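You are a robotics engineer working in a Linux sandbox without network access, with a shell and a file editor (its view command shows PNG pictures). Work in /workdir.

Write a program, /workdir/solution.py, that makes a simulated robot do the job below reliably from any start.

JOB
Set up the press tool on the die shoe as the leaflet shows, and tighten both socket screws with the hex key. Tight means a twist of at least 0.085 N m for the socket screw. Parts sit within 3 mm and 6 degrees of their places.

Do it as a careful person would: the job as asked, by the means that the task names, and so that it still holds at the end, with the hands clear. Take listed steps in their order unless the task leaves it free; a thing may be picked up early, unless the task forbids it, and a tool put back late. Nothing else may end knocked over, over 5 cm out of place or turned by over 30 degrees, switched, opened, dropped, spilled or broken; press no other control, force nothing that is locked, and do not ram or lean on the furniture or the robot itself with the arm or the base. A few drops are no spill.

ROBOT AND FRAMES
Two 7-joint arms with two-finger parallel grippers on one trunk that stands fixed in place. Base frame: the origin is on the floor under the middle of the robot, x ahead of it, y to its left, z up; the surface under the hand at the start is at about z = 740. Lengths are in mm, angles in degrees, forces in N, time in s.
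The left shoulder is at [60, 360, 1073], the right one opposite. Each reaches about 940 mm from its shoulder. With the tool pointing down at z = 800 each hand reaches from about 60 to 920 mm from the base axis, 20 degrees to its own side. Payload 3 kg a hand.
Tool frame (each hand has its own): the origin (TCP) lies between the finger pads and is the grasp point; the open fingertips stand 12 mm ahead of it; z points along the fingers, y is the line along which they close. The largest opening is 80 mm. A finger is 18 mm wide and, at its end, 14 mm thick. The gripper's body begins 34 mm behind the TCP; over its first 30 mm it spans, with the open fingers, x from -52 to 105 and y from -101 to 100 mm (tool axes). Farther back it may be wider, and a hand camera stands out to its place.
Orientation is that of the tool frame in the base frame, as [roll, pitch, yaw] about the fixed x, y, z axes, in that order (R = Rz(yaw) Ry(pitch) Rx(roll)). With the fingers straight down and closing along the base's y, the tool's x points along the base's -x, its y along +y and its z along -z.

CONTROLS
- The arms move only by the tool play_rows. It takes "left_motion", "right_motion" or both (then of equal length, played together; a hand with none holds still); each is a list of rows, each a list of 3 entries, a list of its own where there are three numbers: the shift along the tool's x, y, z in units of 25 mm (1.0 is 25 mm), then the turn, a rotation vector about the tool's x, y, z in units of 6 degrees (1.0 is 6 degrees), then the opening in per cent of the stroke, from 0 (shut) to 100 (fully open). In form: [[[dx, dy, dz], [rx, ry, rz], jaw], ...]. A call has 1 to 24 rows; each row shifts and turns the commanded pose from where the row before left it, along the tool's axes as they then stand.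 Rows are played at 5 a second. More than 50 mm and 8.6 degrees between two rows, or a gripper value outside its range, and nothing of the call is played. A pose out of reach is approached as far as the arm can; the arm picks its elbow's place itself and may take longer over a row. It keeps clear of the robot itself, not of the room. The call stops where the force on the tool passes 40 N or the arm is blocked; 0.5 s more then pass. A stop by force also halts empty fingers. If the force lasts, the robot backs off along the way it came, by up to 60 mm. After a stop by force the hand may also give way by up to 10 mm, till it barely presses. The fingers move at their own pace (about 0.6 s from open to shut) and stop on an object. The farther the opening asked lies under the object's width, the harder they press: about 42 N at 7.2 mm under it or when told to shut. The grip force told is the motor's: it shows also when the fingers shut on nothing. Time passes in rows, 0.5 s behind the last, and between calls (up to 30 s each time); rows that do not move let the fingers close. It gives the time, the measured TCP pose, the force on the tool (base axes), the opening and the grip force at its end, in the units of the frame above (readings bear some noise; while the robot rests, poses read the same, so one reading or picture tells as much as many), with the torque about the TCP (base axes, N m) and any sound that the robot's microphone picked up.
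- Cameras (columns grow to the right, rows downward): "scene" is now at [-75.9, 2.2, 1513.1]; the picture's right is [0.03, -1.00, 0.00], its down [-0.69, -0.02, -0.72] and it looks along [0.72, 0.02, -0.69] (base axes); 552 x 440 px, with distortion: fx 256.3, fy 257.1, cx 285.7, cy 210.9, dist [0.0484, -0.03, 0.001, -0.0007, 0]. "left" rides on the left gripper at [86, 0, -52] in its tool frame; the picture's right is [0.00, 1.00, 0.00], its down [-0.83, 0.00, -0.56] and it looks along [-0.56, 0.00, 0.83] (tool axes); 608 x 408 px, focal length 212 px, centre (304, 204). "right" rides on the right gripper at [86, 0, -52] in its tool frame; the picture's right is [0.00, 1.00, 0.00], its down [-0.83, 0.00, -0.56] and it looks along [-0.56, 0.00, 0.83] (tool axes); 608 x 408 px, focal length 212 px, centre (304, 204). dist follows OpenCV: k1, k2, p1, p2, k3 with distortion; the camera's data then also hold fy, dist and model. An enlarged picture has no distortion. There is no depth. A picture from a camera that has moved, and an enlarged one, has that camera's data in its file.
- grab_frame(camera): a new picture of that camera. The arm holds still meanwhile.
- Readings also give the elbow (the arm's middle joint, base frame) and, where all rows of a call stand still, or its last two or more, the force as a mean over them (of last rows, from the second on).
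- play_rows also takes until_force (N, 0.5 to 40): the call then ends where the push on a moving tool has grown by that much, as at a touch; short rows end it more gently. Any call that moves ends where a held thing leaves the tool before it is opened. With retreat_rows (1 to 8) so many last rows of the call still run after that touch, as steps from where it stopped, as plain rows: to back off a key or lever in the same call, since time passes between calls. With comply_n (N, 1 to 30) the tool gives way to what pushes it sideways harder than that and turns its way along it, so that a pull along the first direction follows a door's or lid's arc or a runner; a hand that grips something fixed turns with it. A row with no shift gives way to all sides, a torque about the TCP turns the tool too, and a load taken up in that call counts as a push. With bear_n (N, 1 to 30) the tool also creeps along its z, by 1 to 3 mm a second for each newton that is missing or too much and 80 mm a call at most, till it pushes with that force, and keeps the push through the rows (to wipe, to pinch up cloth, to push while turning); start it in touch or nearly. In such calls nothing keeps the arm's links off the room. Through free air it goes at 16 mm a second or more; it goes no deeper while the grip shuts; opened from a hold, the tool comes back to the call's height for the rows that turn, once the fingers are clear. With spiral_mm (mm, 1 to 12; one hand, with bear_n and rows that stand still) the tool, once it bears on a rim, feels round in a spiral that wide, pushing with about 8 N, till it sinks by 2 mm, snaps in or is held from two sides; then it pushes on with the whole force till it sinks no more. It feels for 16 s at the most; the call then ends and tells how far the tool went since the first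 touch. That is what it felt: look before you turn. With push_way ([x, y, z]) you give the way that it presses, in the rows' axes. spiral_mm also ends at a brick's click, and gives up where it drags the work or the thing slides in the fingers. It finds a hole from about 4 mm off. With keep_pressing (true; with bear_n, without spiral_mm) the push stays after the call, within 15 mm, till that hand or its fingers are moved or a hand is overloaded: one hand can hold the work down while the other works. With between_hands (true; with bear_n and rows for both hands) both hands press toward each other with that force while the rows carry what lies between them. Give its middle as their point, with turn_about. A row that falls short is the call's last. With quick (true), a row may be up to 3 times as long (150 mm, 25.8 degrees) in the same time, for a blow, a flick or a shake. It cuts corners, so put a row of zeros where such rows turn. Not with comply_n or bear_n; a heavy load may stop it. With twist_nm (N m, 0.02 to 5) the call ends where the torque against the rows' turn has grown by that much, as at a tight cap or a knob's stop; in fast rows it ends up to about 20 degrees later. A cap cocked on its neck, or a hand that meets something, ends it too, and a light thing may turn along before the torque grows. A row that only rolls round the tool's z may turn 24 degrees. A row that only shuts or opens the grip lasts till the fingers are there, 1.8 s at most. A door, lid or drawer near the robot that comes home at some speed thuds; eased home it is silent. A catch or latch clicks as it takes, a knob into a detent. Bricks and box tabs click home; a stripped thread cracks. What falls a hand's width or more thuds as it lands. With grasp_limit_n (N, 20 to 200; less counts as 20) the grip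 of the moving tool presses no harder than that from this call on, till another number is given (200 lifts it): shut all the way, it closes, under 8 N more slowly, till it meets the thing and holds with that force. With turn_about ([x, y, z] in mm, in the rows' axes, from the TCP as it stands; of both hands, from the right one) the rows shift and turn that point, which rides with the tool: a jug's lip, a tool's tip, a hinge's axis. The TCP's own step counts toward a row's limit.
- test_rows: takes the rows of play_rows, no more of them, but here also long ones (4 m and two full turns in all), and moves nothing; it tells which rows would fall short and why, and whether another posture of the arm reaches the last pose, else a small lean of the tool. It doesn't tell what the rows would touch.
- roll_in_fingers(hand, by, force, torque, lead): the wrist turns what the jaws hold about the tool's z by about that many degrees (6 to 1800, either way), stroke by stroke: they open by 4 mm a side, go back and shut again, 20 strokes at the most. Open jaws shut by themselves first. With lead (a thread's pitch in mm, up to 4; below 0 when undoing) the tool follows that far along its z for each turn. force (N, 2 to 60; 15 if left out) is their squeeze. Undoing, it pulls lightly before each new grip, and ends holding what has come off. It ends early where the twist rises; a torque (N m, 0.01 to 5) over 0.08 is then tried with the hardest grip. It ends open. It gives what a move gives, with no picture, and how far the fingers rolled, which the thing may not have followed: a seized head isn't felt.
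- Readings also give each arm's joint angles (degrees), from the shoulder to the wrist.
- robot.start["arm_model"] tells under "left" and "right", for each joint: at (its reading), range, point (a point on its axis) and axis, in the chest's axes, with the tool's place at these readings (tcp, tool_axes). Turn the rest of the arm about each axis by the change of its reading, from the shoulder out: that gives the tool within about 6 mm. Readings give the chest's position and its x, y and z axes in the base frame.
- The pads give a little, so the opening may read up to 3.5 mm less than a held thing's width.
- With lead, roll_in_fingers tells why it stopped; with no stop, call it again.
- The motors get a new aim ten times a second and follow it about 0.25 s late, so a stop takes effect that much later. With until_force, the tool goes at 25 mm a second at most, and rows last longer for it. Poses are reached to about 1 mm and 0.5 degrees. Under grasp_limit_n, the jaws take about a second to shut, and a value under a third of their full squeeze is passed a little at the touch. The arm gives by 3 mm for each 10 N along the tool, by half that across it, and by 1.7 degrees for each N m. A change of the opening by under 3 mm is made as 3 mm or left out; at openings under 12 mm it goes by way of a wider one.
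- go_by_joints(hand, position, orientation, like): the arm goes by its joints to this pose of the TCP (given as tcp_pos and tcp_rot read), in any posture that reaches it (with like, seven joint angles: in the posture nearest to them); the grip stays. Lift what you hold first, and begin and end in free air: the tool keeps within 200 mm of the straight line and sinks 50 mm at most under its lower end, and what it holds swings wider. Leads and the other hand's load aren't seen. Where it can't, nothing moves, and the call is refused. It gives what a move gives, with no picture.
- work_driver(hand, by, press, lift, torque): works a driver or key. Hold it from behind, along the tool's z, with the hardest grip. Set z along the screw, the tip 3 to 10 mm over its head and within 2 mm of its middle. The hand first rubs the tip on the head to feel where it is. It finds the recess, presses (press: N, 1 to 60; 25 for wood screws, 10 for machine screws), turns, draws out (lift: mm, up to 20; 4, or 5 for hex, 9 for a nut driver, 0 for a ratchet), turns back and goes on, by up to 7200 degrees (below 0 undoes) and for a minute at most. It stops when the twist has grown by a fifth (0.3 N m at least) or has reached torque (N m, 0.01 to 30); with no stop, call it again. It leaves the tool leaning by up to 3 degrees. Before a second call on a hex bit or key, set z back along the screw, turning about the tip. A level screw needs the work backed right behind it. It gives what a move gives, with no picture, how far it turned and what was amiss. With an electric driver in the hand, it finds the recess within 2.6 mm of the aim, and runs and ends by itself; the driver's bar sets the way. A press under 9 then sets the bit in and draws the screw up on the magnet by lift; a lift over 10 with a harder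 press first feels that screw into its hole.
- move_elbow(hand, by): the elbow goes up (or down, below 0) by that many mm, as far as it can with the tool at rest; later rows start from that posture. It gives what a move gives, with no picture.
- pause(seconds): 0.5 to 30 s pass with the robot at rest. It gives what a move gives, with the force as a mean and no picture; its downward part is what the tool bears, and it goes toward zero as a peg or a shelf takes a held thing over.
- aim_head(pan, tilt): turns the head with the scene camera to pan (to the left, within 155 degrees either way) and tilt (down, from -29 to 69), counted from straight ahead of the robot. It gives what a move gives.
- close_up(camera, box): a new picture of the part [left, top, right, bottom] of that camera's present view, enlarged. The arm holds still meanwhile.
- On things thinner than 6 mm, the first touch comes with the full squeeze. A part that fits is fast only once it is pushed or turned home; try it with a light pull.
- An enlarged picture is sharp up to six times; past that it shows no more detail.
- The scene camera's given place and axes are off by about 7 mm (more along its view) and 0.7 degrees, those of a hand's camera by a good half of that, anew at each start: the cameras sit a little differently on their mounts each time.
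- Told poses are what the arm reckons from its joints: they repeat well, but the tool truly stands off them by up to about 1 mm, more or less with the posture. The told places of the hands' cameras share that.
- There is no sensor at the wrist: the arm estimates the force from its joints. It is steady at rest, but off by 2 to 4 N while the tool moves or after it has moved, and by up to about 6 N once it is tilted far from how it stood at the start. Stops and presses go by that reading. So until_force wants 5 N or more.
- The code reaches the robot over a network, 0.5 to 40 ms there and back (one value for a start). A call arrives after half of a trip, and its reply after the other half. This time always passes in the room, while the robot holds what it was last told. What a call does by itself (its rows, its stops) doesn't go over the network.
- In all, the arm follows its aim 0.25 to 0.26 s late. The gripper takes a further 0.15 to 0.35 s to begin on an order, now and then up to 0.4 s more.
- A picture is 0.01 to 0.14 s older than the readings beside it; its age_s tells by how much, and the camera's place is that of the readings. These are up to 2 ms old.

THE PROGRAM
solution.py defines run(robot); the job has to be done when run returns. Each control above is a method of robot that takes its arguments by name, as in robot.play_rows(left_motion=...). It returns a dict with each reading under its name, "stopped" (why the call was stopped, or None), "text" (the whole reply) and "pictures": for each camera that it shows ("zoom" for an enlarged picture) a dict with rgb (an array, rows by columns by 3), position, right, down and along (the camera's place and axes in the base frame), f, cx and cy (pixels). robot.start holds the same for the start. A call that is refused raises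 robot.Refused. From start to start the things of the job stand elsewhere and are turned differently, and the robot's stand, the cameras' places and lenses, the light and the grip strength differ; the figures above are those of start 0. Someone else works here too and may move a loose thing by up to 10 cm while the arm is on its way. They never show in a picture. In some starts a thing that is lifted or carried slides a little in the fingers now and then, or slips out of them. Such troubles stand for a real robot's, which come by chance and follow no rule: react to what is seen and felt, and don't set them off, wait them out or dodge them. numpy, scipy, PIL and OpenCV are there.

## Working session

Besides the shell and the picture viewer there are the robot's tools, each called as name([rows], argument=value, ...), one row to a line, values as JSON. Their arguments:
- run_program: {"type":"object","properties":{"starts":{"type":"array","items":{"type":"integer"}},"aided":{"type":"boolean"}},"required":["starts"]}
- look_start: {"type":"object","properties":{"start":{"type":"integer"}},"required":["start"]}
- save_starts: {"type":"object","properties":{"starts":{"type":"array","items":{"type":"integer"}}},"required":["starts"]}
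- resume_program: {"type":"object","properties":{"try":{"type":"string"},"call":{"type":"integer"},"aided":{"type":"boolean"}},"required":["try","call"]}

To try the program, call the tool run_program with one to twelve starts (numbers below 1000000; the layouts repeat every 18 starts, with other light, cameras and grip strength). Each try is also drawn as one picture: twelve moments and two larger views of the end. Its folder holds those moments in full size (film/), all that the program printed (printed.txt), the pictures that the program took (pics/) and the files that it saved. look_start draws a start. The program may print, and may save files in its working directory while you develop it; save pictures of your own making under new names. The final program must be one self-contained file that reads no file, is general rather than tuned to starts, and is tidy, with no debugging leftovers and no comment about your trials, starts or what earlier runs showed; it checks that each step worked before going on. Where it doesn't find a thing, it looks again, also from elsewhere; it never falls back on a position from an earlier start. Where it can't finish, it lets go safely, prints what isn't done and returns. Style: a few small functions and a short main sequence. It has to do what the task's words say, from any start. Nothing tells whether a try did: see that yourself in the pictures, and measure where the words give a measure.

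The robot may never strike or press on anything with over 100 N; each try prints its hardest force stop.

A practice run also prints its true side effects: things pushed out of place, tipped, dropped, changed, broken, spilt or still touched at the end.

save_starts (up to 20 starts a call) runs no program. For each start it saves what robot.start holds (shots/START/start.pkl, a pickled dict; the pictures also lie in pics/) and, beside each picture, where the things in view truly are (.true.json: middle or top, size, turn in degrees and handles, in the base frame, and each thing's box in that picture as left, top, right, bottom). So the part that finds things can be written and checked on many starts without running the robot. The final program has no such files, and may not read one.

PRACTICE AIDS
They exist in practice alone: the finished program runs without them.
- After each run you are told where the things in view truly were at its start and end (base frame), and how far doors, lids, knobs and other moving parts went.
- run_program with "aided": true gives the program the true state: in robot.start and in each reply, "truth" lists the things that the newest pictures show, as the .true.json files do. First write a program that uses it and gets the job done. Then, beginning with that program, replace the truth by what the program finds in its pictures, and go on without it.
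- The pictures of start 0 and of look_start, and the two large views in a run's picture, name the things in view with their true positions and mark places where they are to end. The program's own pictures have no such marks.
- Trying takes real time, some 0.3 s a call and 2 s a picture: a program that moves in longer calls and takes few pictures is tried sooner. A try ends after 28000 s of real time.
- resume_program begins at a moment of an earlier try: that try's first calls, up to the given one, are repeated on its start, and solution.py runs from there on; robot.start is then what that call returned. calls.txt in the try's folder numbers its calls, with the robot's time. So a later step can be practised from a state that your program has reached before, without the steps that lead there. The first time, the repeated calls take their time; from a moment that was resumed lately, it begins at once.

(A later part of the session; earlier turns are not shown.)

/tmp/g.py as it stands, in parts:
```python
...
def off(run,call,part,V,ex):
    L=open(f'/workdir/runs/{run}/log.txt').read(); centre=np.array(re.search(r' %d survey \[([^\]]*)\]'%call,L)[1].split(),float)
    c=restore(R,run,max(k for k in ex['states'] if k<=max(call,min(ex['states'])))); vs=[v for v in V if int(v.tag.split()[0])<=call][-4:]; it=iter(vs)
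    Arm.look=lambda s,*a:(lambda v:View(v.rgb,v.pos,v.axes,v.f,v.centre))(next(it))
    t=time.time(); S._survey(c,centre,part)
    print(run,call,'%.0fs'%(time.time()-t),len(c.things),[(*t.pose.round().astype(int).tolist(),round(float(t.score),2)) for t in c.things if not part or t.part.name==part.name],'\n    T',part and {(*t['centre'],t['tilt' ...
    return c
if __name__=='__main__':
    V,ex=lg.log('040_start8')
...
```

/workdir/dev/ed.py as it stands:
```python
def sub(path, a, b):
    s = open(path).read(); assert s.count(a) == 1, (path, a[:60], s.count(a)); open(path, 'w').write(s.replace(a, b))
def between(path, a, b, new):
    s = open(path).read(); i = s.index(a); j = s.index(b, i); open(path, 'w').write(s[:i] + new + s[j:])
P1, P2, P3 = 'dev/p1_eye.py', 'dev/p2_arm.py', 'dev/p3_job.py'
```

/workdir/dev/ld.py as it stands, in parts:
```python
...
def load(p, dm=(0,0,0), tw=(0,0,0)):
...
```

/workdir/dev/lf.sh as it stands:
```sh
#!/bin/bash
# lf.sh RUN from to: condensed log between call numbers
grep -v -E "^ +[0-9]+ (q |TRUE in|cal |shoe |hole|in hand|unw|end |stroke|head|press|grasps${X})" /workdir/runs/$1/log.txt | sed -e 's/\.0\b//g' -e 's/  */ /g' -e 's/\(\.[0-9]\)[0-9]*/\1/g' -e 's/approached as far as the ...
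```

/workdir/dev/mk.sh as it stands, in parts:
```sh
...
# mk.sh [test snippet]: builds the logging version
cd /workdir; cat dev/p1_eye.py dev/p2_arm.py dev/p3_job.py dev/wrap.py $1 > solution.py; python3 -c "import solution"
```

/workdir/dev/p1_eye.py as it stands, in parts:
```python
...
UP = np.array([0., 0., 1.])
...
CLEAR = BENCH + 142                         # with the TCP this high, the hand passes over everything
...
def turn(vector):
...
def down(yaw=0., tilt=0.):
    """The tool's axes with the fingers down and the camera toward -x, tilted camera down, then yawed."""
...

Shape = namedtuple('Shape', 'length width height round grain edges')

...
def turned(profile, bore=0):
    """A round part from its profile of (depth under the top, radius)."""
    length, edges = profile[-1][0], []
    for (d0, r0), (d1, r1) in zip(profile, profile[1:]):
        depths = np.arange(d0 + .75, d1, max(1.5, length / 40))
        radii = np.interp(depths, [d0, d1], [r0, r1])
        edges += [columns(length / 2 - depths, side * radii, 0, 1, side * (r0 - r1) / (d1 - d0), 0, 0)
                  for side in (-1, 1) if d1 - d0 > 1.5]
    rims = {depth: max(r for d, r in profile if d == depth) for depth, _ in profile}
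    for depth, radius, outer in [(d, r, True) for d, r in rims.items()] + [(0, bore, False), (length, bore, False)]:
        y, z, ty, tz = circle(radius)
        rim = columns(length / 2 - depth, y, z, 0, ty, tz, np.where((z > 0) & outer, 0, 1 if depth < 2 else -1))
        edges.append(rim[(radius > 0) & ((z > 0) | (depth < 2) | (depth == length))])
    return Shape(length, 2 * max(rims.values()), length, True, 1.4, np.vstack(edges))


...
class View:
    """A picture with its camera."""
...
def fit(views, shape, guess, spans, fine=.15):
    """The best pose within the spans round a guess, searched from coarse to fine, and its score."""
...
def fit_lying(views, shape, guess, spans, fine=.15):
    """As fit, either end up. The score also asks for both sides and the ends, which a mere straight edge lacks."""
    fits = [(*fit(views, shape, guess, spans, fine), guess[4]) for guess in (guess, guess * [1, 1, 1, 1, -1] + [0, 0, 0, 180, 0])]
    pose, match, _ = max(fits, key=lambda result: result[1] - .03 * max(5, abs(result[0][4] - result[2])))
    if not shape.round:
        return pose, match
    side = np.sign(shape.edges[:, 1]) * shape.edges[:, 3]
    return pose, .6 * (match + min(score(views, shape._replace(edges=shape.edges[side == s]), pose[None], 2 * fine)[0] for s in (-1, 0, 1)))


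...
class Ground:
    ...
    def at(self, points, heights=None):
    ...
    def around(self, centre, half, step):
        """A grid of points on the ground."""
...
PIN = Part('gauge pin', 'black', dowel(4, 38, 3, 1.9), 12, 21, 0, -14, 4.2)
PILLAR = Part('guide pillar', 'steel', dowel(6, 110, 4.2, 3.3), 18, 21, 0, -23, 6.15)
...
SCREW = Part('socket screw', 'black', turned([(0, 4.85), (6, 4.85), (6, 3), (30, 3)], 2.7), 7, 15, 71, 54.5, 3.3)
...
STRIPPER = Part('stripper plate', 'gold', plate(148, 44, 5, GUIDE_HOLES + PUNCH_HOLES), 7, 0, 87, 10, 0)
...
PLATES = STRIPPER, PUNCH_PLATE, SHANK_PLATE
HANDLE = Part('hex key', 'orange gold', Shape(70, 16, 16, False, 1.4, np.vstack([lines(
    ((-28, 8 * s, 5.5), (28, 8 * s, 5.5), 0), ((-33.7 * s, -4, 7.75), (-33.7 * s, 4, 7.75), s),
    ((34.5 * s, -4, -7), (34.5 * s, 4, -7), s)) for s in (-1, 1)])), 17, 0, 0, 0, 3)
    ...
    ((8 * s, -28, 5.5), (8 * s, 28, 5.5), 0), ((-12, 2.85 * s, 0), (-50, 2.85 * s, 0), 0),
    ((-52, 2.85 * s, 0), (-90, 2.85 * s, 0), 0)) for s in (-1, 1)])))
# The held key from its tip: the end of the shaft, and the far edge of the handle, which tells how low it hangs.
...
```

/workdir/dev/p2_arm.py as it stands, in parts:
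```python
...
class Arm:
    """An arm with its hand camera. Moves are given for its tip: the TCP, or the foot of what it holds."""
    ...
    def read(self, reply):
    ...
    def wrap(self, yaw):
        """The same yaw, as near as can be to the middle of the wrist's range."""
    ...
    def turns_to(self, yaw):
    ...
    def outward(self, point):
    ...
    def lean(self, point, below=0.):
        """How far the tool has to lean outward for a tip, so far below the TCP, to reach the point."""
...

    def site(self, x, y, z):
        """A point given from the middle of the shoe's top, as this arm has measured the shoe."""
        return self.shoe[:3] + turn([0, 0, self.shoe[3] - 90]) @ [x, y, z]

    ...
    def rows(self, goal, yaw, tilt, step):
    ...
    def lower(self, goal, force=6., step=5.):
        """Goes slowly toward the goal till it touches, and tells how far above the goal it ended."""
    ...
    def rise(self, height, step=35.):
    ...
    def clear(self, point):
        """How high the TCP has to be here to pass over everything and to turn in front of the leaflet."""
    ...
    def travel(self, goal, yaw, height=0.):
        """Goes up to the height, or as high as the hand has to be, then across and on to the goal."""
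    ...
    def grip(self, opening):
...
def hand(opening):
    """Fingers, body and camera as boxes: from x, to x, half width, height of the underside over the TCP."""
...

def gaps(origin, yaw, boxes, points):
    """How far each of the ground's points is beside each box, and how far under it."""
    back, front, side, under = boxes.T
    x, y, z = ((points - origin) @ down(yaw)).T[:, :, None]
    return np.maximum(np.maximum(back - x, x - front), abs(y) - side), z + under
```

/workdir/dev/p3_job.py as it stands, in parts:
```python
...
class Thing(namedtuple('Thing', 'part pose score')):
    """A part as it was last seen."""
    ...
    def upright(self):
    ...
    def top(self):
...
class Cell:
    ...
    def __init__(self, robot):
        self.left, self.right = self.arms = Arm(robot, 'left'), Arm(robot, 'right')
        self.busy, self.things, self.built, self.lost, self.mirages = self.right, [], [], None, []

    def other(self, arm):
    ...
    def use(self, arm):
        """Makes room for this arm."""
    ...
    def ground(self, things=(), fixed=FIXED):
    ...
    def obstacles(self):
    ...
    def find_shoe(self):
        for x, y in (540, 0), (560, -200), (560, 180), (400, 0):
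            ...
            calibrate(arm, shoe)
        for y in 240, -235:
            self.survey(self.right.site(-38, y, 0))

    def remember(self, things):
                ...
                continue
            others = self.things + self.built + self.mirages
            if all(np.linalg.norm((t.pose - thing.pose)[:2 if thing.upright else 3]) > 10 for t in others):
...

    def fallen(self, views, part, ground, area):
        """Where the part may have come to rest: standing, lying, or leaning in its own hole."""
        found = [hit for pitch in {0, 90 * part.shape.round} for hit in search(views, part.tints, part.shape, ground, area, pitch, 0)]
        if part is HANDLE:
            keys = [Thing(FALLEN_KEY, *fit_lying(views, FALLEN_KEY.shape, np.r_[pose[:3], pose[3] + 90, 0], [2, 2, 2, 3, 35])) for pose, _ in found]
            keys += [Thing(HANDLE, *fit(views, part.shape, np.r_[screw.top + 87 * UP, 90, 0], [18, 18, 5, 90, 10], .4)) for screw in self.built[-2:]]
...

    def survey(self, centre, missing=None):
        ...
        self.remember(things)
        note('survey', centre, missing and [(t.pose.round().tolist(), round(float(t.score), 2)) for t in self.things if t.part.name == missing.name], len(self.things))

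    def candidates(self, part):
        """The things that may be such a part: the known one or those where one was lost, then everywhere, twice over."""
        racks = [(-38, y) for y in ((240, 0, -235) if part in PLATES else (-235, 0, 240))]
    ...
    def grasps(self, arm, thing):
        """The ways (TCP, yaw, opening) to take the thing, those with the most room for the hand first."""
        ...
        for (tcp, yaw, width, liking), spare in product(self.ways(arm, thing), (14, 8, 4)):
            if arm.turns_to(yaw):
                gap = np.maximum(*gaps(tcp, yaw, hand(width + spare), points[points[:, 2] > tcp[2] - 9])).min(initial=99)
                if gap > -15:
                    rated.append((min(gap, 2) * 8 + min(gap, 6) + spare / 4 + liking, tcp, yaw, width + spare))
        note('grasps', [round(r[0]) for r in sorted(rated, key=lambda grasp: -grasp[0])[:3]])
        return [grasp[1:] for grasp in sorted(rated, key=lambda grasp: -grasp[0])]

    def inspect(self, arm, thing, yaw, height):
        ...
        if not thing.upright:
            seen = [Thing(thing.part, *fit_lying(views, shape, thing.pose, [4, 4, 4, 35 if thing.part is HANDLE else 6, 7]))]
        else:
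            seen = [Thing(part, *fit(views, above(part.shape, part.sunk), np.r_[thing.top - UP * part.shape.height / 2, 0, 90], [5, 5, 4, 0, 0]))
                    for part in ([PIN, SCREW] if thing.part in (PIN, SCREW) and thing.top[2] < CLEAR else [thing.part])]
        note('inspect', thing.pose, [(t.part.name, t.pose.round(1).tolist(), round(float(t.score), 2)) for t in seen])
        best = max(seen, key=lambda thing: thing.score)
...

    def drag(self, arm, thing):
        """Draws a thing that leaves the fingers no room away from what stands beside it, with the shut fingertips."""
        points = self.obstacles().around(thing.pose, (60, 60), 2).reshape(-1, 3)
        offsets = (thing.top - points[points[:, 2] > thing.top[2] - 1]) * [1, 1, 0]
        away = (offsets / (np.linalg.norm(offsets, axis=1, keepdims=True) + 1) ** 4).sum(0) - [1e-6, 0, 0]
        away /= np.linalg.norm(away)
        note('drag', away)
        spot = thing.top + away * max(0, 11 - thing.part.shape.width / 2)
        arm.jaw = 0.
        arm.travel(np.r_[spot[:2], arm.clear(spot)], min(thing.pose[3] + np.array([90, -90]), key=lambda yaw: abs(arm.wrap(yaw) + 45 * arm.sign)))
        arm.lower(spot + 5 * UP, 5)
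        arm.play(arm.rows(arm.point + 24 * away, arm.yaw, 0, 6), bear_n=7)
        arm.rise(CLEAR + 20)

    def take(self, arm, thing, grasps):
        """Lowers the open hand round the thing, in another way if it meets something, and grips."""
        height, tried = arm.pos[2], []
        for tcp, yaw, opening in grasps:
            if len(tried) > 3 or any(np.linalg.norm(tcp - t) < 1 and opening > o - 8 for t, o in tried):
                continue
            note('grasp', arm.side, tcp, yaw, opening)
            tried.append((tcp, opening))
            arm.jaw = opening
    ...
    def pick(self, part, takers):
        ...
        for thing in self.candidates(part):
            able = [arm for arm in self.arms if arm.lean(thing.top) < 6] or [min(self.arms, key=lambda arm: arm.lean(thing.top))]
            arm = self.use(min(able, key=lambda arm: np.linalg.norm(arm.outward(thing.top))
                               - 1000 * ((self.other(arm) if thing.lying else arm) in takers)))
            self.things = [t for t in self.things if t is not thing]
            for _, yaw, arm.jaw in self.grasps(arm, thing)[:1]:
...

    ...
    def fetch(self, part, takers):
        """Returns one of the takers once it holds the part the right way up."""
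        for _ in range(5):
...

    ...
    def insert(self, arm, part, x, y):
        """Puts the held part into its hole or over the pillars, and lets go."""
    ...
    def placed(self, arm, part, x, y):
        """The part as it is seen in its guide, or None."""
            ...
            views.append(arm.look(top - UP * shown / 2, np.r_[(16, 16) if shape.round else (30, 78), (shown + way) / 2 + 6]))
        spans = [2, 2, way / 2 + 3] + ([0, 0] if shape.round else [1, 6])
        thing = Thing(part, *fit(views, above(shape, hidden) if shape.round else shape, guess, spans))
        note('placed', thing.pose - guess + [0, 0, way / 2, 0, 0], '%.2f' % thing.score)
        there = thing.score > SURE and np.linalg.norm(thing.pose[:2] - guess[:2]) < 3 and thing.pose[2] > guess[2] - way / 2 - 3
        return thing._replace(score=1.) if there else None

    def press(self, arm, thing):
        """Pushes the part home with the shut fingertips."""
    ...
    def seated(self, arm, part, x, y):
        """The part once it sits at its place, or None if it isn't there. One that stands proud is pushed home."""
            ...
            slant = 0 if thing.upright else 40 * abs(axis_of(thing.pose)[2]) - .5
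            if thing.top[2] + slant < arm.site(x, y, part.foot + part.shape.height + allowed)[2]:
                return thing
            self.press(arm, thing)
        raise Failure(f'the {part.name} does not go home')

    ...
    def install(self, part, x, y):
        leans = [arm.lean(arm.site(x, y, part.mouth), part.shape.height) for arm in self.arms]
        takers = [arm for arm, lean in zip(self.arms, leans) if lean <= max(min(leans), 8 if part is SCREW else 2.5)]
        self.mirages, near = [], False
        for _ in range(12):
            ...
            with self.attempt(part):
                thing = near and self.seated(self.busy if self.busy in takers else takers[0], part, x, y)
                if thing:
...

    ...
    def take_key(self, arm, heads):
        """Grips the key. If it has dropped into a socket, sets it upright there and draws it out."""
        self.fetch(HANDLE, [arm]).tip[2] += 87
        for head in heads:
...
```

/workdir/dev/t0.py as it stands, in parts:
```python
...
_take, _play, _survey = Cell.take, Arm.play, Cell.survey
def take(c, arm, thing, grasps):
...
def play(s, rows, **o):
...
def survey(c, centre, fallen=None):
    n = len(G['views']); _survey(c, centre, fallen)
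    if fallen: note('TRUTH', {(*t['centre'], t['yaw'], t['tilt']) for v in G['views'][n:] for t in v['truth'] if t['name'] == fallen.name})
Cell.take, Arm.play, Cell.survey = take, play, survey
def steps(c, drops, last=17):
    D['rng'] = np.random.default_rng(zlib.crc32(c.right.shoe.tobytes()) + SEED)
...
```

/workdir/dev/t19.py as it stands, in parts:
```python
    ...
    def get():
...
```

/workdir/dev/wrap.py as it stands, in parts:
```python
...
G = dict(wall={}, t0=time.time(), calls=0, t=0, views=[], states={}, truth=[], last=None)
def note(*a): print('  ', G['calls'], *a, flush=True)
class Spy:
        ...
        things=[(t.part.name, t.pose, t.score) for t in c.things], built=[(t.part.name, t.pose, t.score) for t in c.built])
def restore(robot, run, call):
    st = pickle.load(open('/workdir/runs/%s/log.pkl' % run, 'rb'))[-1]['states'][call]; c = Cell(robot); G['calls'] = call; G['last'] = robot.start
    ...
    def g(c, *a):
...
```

```bash
cd /workdir
python3 - <<'E'
exec(open('dev/ed.py').read())
# flat slope
sub(P1, "Shape = namedtuple('Shape', 'length width height round grain edges')", "Shape = namedtuple('Shape', 'length width height round grain edges slope', defaults=[0])    # slope: its pitch when it lies flat")
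sub(P1, "    return Shape(length, 2 * max(rims.values()), length, True, 1.4, np.vstack(edges))",
 "    widest = max(rims.values())\n    return Shape(length, 2 * widest, length, True, 1.4, np.vstack(edges), 85 * (rims[0] - rims[length]) / length)")
sub(P1, "    ((-52, 2.85 * s, 0), (-90, 2.85 * s, 0), 0)) for s in (-1, 1)])))", "    ((-52, 2.85 * s, 0), (-90, 2.85 * s, 0), 0)) for s in (-1, 1)]), 2))")
sub(P1, '''    fits = [(*fit(views, shape, guess, spans, fine), guess[4]) for guess in (guess, guess * [1, 1, 1, 1, -1] + [0, 0, 0, 180, 0])]
    pose, match, _ = max(fits, key=lambda result: result[1] - .03 * max(5, abs(result[0][4] - result[2])))
''', '''    guesses = guess, guess * [1, 1, 1, 1, -1] + [0, 0, 0, 180, 2 * shape.slope]
    pose, match = max((fit(views, shape, guess, spans, fine) for guess in guesses), key=lambda result: result[1])
''')
sub(P1, "    widest = max(rims.values())\n    return Shape(length, 2 * widest,", "    return Shape(length, 2 * max(rims.values()),")
sub(P3, '''35 if thing.part is HANDLE else 6, 7]))]
''', '''35 if thing.part is HANDLE else 6, 7]))]
            flat, match = fit_lying(views, shape, np.r_[seen[0].pose[:4], shape.slope], [2, 2, 3, 3, 0])
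            if thing.lying and match > seen[0].score - 3.5 / shape.length:
                seen = [seen[0]._replace(pose=flat)]
''')
# reference pictures
sub(P3, "self.busy, self.things, self.built, self.lost, self.mirages = self.right, [], [], None, []",
        "self.busy, self.things, self.built, self.lost, self.mirages, self.first_views = self.right, [], [], None, [], {}")
sub(P3, '''        for y in 240, -235:
            self.survey(self.right.site(-38, y, 0))
''', '''        for y in 240, 0, -235:
            self.first_views[self.right.shoe[1] + y] = self.survey(self.right.site(-38, y, 0))
''')
sub(P3, '''        if part is HANDLE:
            keys =''', '''        found = [(pose, match) for pose, match in found if match > .12 + fit_lying(
            self.first_views[min(self.first_views, key=lambda y: abs(y - pose[1]))], part.shape, pose, [1, 1, 2, 1, 2], .4)[1]]
        if part is HANDLE:
            keys =''')
sub(P3, '"""Where the part may have come to rest: standing, lying, or leaning in its own hole."""', '"""Where the part may have come to rest: in its own hole, or where the first pictures showed no such thing."""')
sub(P3, "len(self.things))\n\n    def candidates", "len(self.things))\n        return views\n\n    def candidates")
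sub(P3, "others = self.things + self.built + self.mirages", "others = self.things + self.built + self.mirages[:-1]")
# drag
sub(P2, "def gaps(origin", "def gaps(origin")
open(P2, 'a').write('''

def room(points, tcp, yaw, opening):
    """The least gap between the hand and the ground's points."""
    return np.maximum(*gaps(tcp, yaw, hand(opening), points[points[:, 2] > tcp[2] - 9])).min(initial=99)
''')
sub(P3, '''            if arm.turns_to(yaw):
                gap = np.maximum(*gaps(tcp, yaw, hand(width + spare), points[points[:, 2] > tcp[2] - 9])).min(initial=99)
                if gap > -15:
                    rated.append((min(gap, 2) * 8 + min(gap, 6) + spare / 4 + liking, tcp, yaw, width + spare))
''', '''            gap = room(points, tcp, yaw, width + spare) if arm.turns_to(yaw) else -np.inf
            if gap > (-60 if thing.part in PLATES else -20):
                rated.append((min(gap, 2) * 8 + min(gap, 6) + spare / 4 + liking, tcp, yaw, width + spare))
''')
between(P3, "    def drag(self", "    def take(self", '''    def drag(self, arm, thing):
        """Draws a thing that leaves the fingers no room to a freer place, with the shut fingertips."""
        ground, (length, width), heading = self.obstacles(), thing.part.shape[:2], thing.pose[3]
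        points = ground.around(thing.pose, (240, 240), 3).reshape(-1, 3)
        body = thing.pose[:3] + np.mgrid[-1:1:9j, -1:1:3j, :1].reshape(3, -1).T * [length / 2 - 2, width / 2 - 2, 0] @ down(heading).T

        def merit(shift):
            tcp = np.r_[(thing.pose[:3] + shift)[:2], ground.at(body + shift).max() + 12.7]
            blocked = (ground.at(np.linspace(body, body + shift, 12)) > thing.pose[2]).mean()
            return min(5, max(room(points, tcp, heading + a, width + 10) for a in (0, 180))) - 300 * blocked - np.linalg.norm(shift) / 40

        shift = max((way * turn([0, 0, angle])[:, 0] for way in (20, 45, 70, 100) for angle in heading + np.arange(0, 360, 30)), key=merit)
        grips = [(thing.top + 12 * UP + side * down(yaw)[:, 0], yaw) for yaw in (heading + 90, heading - 90) for side in (0, -5, 5) if arm.turns_to(yaw)]
        spot, yaw = max(grips, key=lambda grip: min(3, *(room(points, grip[0] + share * shift, grip[1], 0) for share in (0, .5, 1))))
        note('drag', shift, spot, yaw)
        arm.jaw = 0.
        arm.travel(np.r_[spot[:2], arm.clear(spot)], yaw)
        arm.lower(spot - 7 * UP, 5)
        arm.play(arm.rows(arm.point + shift, arm.yaw, 0, 6), bear_n=7)
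        arm.rise(CLEAR + 20)

''')
# arms
sub(P2, "    def site(self", '''    def reaches(self, point):
        out = self.outward(point)
        return self.lean(point) < 6 and abs(out[1]) < 1.3 * out[0]

    def site(self''')
sub(P3, '''            able = [arm for arm in self.arms if arm.lean(thing.top) < 6] or [min(self.arms, key=lambda arm: arm.lean(thing.top))]
            arm = self.use(min(able, key=lambda arm: np.linalg.norm(arm.outward(thing.top))
                               - 1000 * ((self.other(arm) if thing.lying else arm) in takers)))
''', '''            arm = self.use(min(self.arms, key=lambda arm: np.linalg.norm(arm.outward(thing.top)) + (
                5000 if not arm.reaches(thing.top) else 100 * takers.get(self.other(arm), 10) if thing.lying else 1000 * (arm not in takers))))
''')
sub(P3, '''        leans = [arm.lean(arm.site(x, y, part.mouth), part.shape.height) for arm in self.arms]
        takers = [arm for arm, lean in zip(self.arms, leans) if lean <= max(min(leans), 8 if part is SCREW else 2.5)]
''', '''        leans = {arm: arm.lean(arm.site(x, y, part.mouth), part.shape.height) for arm in self.arms}
        takers = {arm: lean for arm, lean in leans.items() if lean <= max(min(leans.values()), 8 if part is SCREW else 2.5)}
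''')
sub(P3, "self.seated(self.busy if self.busy in takers else takers[0], part, x, y)", "self.seated(self.busy if self.busy in takers else self.other(self.busy), part, x, y)")
sub(P3, "self.fetch(HANDLE, [arm])", "self.fetch(HANDLE, {arm: 0})")
sub(P3, '"""Returns one of the takers once it holds the part the right way up."""', '"""Returns one of the takers (the arms that can put it in, each with its lean) once it holds the part upright."""')
# screw past its thread
sub(P3, '''        spans = [2, 2, way / 2 + 3] + ([0, 0] if shape.round else [1, 6])
''', '''        spans = [2, 2, way / 2 + (8 if part is SCREW else 3)] + ([0, 0] if shape.round else [1, 6])
''')
sub(P3, "thing.pose[2] > guess[2] - way / 2 - 3", "thing.pose[2] > guess[2] - spans[2]")
sub(P3, '''            if thing.top[2] + slant < arm.site(x, y, part.foot + part.shape.height + allowed)[2]:
                return thing
            self.press(arm, thing)
''', '''            proud = thing.top[2] - arm.site(x, y, part.foot + part.shape.height)[2]
            if proud < -3.5:    # a screw has dropped past the start of its thread
                self.take(arm, thing, self.grasps(arm, thing))
                self.insert(arm, part, x, y)
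            elif proud + slant > allowed:
                self.press(arm, thing)
            else:
                return thing
''')
sub('dev/wrap.py', "    return c\ndef step", '''    V = [View(cv2.imdecode(d['rgb'], 1), d['pos'], d['axes'], d['f'], d['centre']) for d in pickle.load(open('/workdir/runs/%s/log.pkl' % (first or run), 'rb'))[:-1] if 'survey' in d['tag']]
    ys = (240, -235) if int((first or run)[:3]) < 44 else (240, 0, -235)
    c.first_views = {c.right.shoe[1] + y: V[4 * i:4 * i + 4] for i, y in enumerate(ys)}
    return c
def step''')
sub('dev/wrap.py', "def restore(robot, run, call):", "def restore(robot, run, call, first=None):")
sub('dev/h1.py', "n = len(G['views']); _survey(c, centre, fallen)", "n = len(G['views']); r = _survey(c, centre, fallen)")
sub('dev/h1.py', "if t['name'] == fallen.name})\n", "if t['name'] == fallen.name})\n    return r\n")
E
cp dev/h1.py dev/t0.py; dev/mk.sh dev/t0.py; python3 - <<'E'
import sys; sys.path.insert(0,'/tmp')
from g import *
S.note=print
V,ex=lg.log('043_start17'); c=restore(R,'043_start17',1362)
for call,arm in (1465,c.right),(1628,c.right),(1385,c.right):
    it=iter([v for v in V if int(v.tag.split()[0])<=call][-2:]); Arm.look=lambda s,*a:(lambda v:View(v.rgb,v.pos,v.axes,v.f,v.centre))(next(it))
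    t=c.placed(arm,SCREW,0,41)
    if t: print(c.grasps(arm,t)[:2])
Arm.lower=lambda *a:0; Arm.play=lambda *a,**k:1; Arm.rise=lambda *a:0
for run,call,part,pose in (('043_start17',743,STRIPPER,[700.6,71.6,770.7,270.3,0]),('043_start17',743,STRIPPER,[669,70.7,742.4,88.8,0]),('043_start10',549,PILLAR,[613.7,-202.5,746.2,180.6,0]),('043_start10',549,PILLAR,[513.7,-202.5,746.2,180.6,0]),('040_start0',368,PIN,[636.1,171.6,743.6,87,0]),('036_start2',None,0,0))[:5]:
    c=restore(R,run,call); c.things=[t for t in c.things if t.part is not part]; t0=time.time(); th=Thing(part,np.array(pose),1); c.grasps(c.left,th); c.drag(c.left if part is not PILLAR else c.right,th); print(time.time()-t0)
E
```

```text
placed [-1.37 -0.38 -8.06  0.    0.  ] 0.39
placed [-2.58 -0.47 -7.3   0.    0.  ] 0.41
grasps [22, 22, 22]
[(array([735.89, 111.4 , 850.2 ]), 90, 23.7), (array([735.89, 111.4 , 850.2 ]), 85, 23.7)]
placed [-2.5   0.67  3.87  0.    0.  ] 0.08
grasps [-71, -71, -72]
drag [-20.   -0.1   0. ] [700.6  71.6 785.2] 360.3
0.05461001396179199
grasps [-75, -76, -76]
drag [-69.98   1.47   0.  ] [664.   70.8 756.9] 178.8
0.06601643562316895
grasps [-47, -49, -49]
drag [-10.18  17.21   0.  ] [ 613.75 -207.5   764.2 ] 270.6
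0.38289546966552734
grasps [-46, -49, -51]
drag [-50.9   86.07   0.  ] [ 513.65 -197.5   764.2 ] 270.6
0.2699885368347168
grasps [-79, -80, -82]
drag [-89.1 -45.4   0. ] [631.11 171.86 759.6 ] 177.0
0.18784403800964355
```

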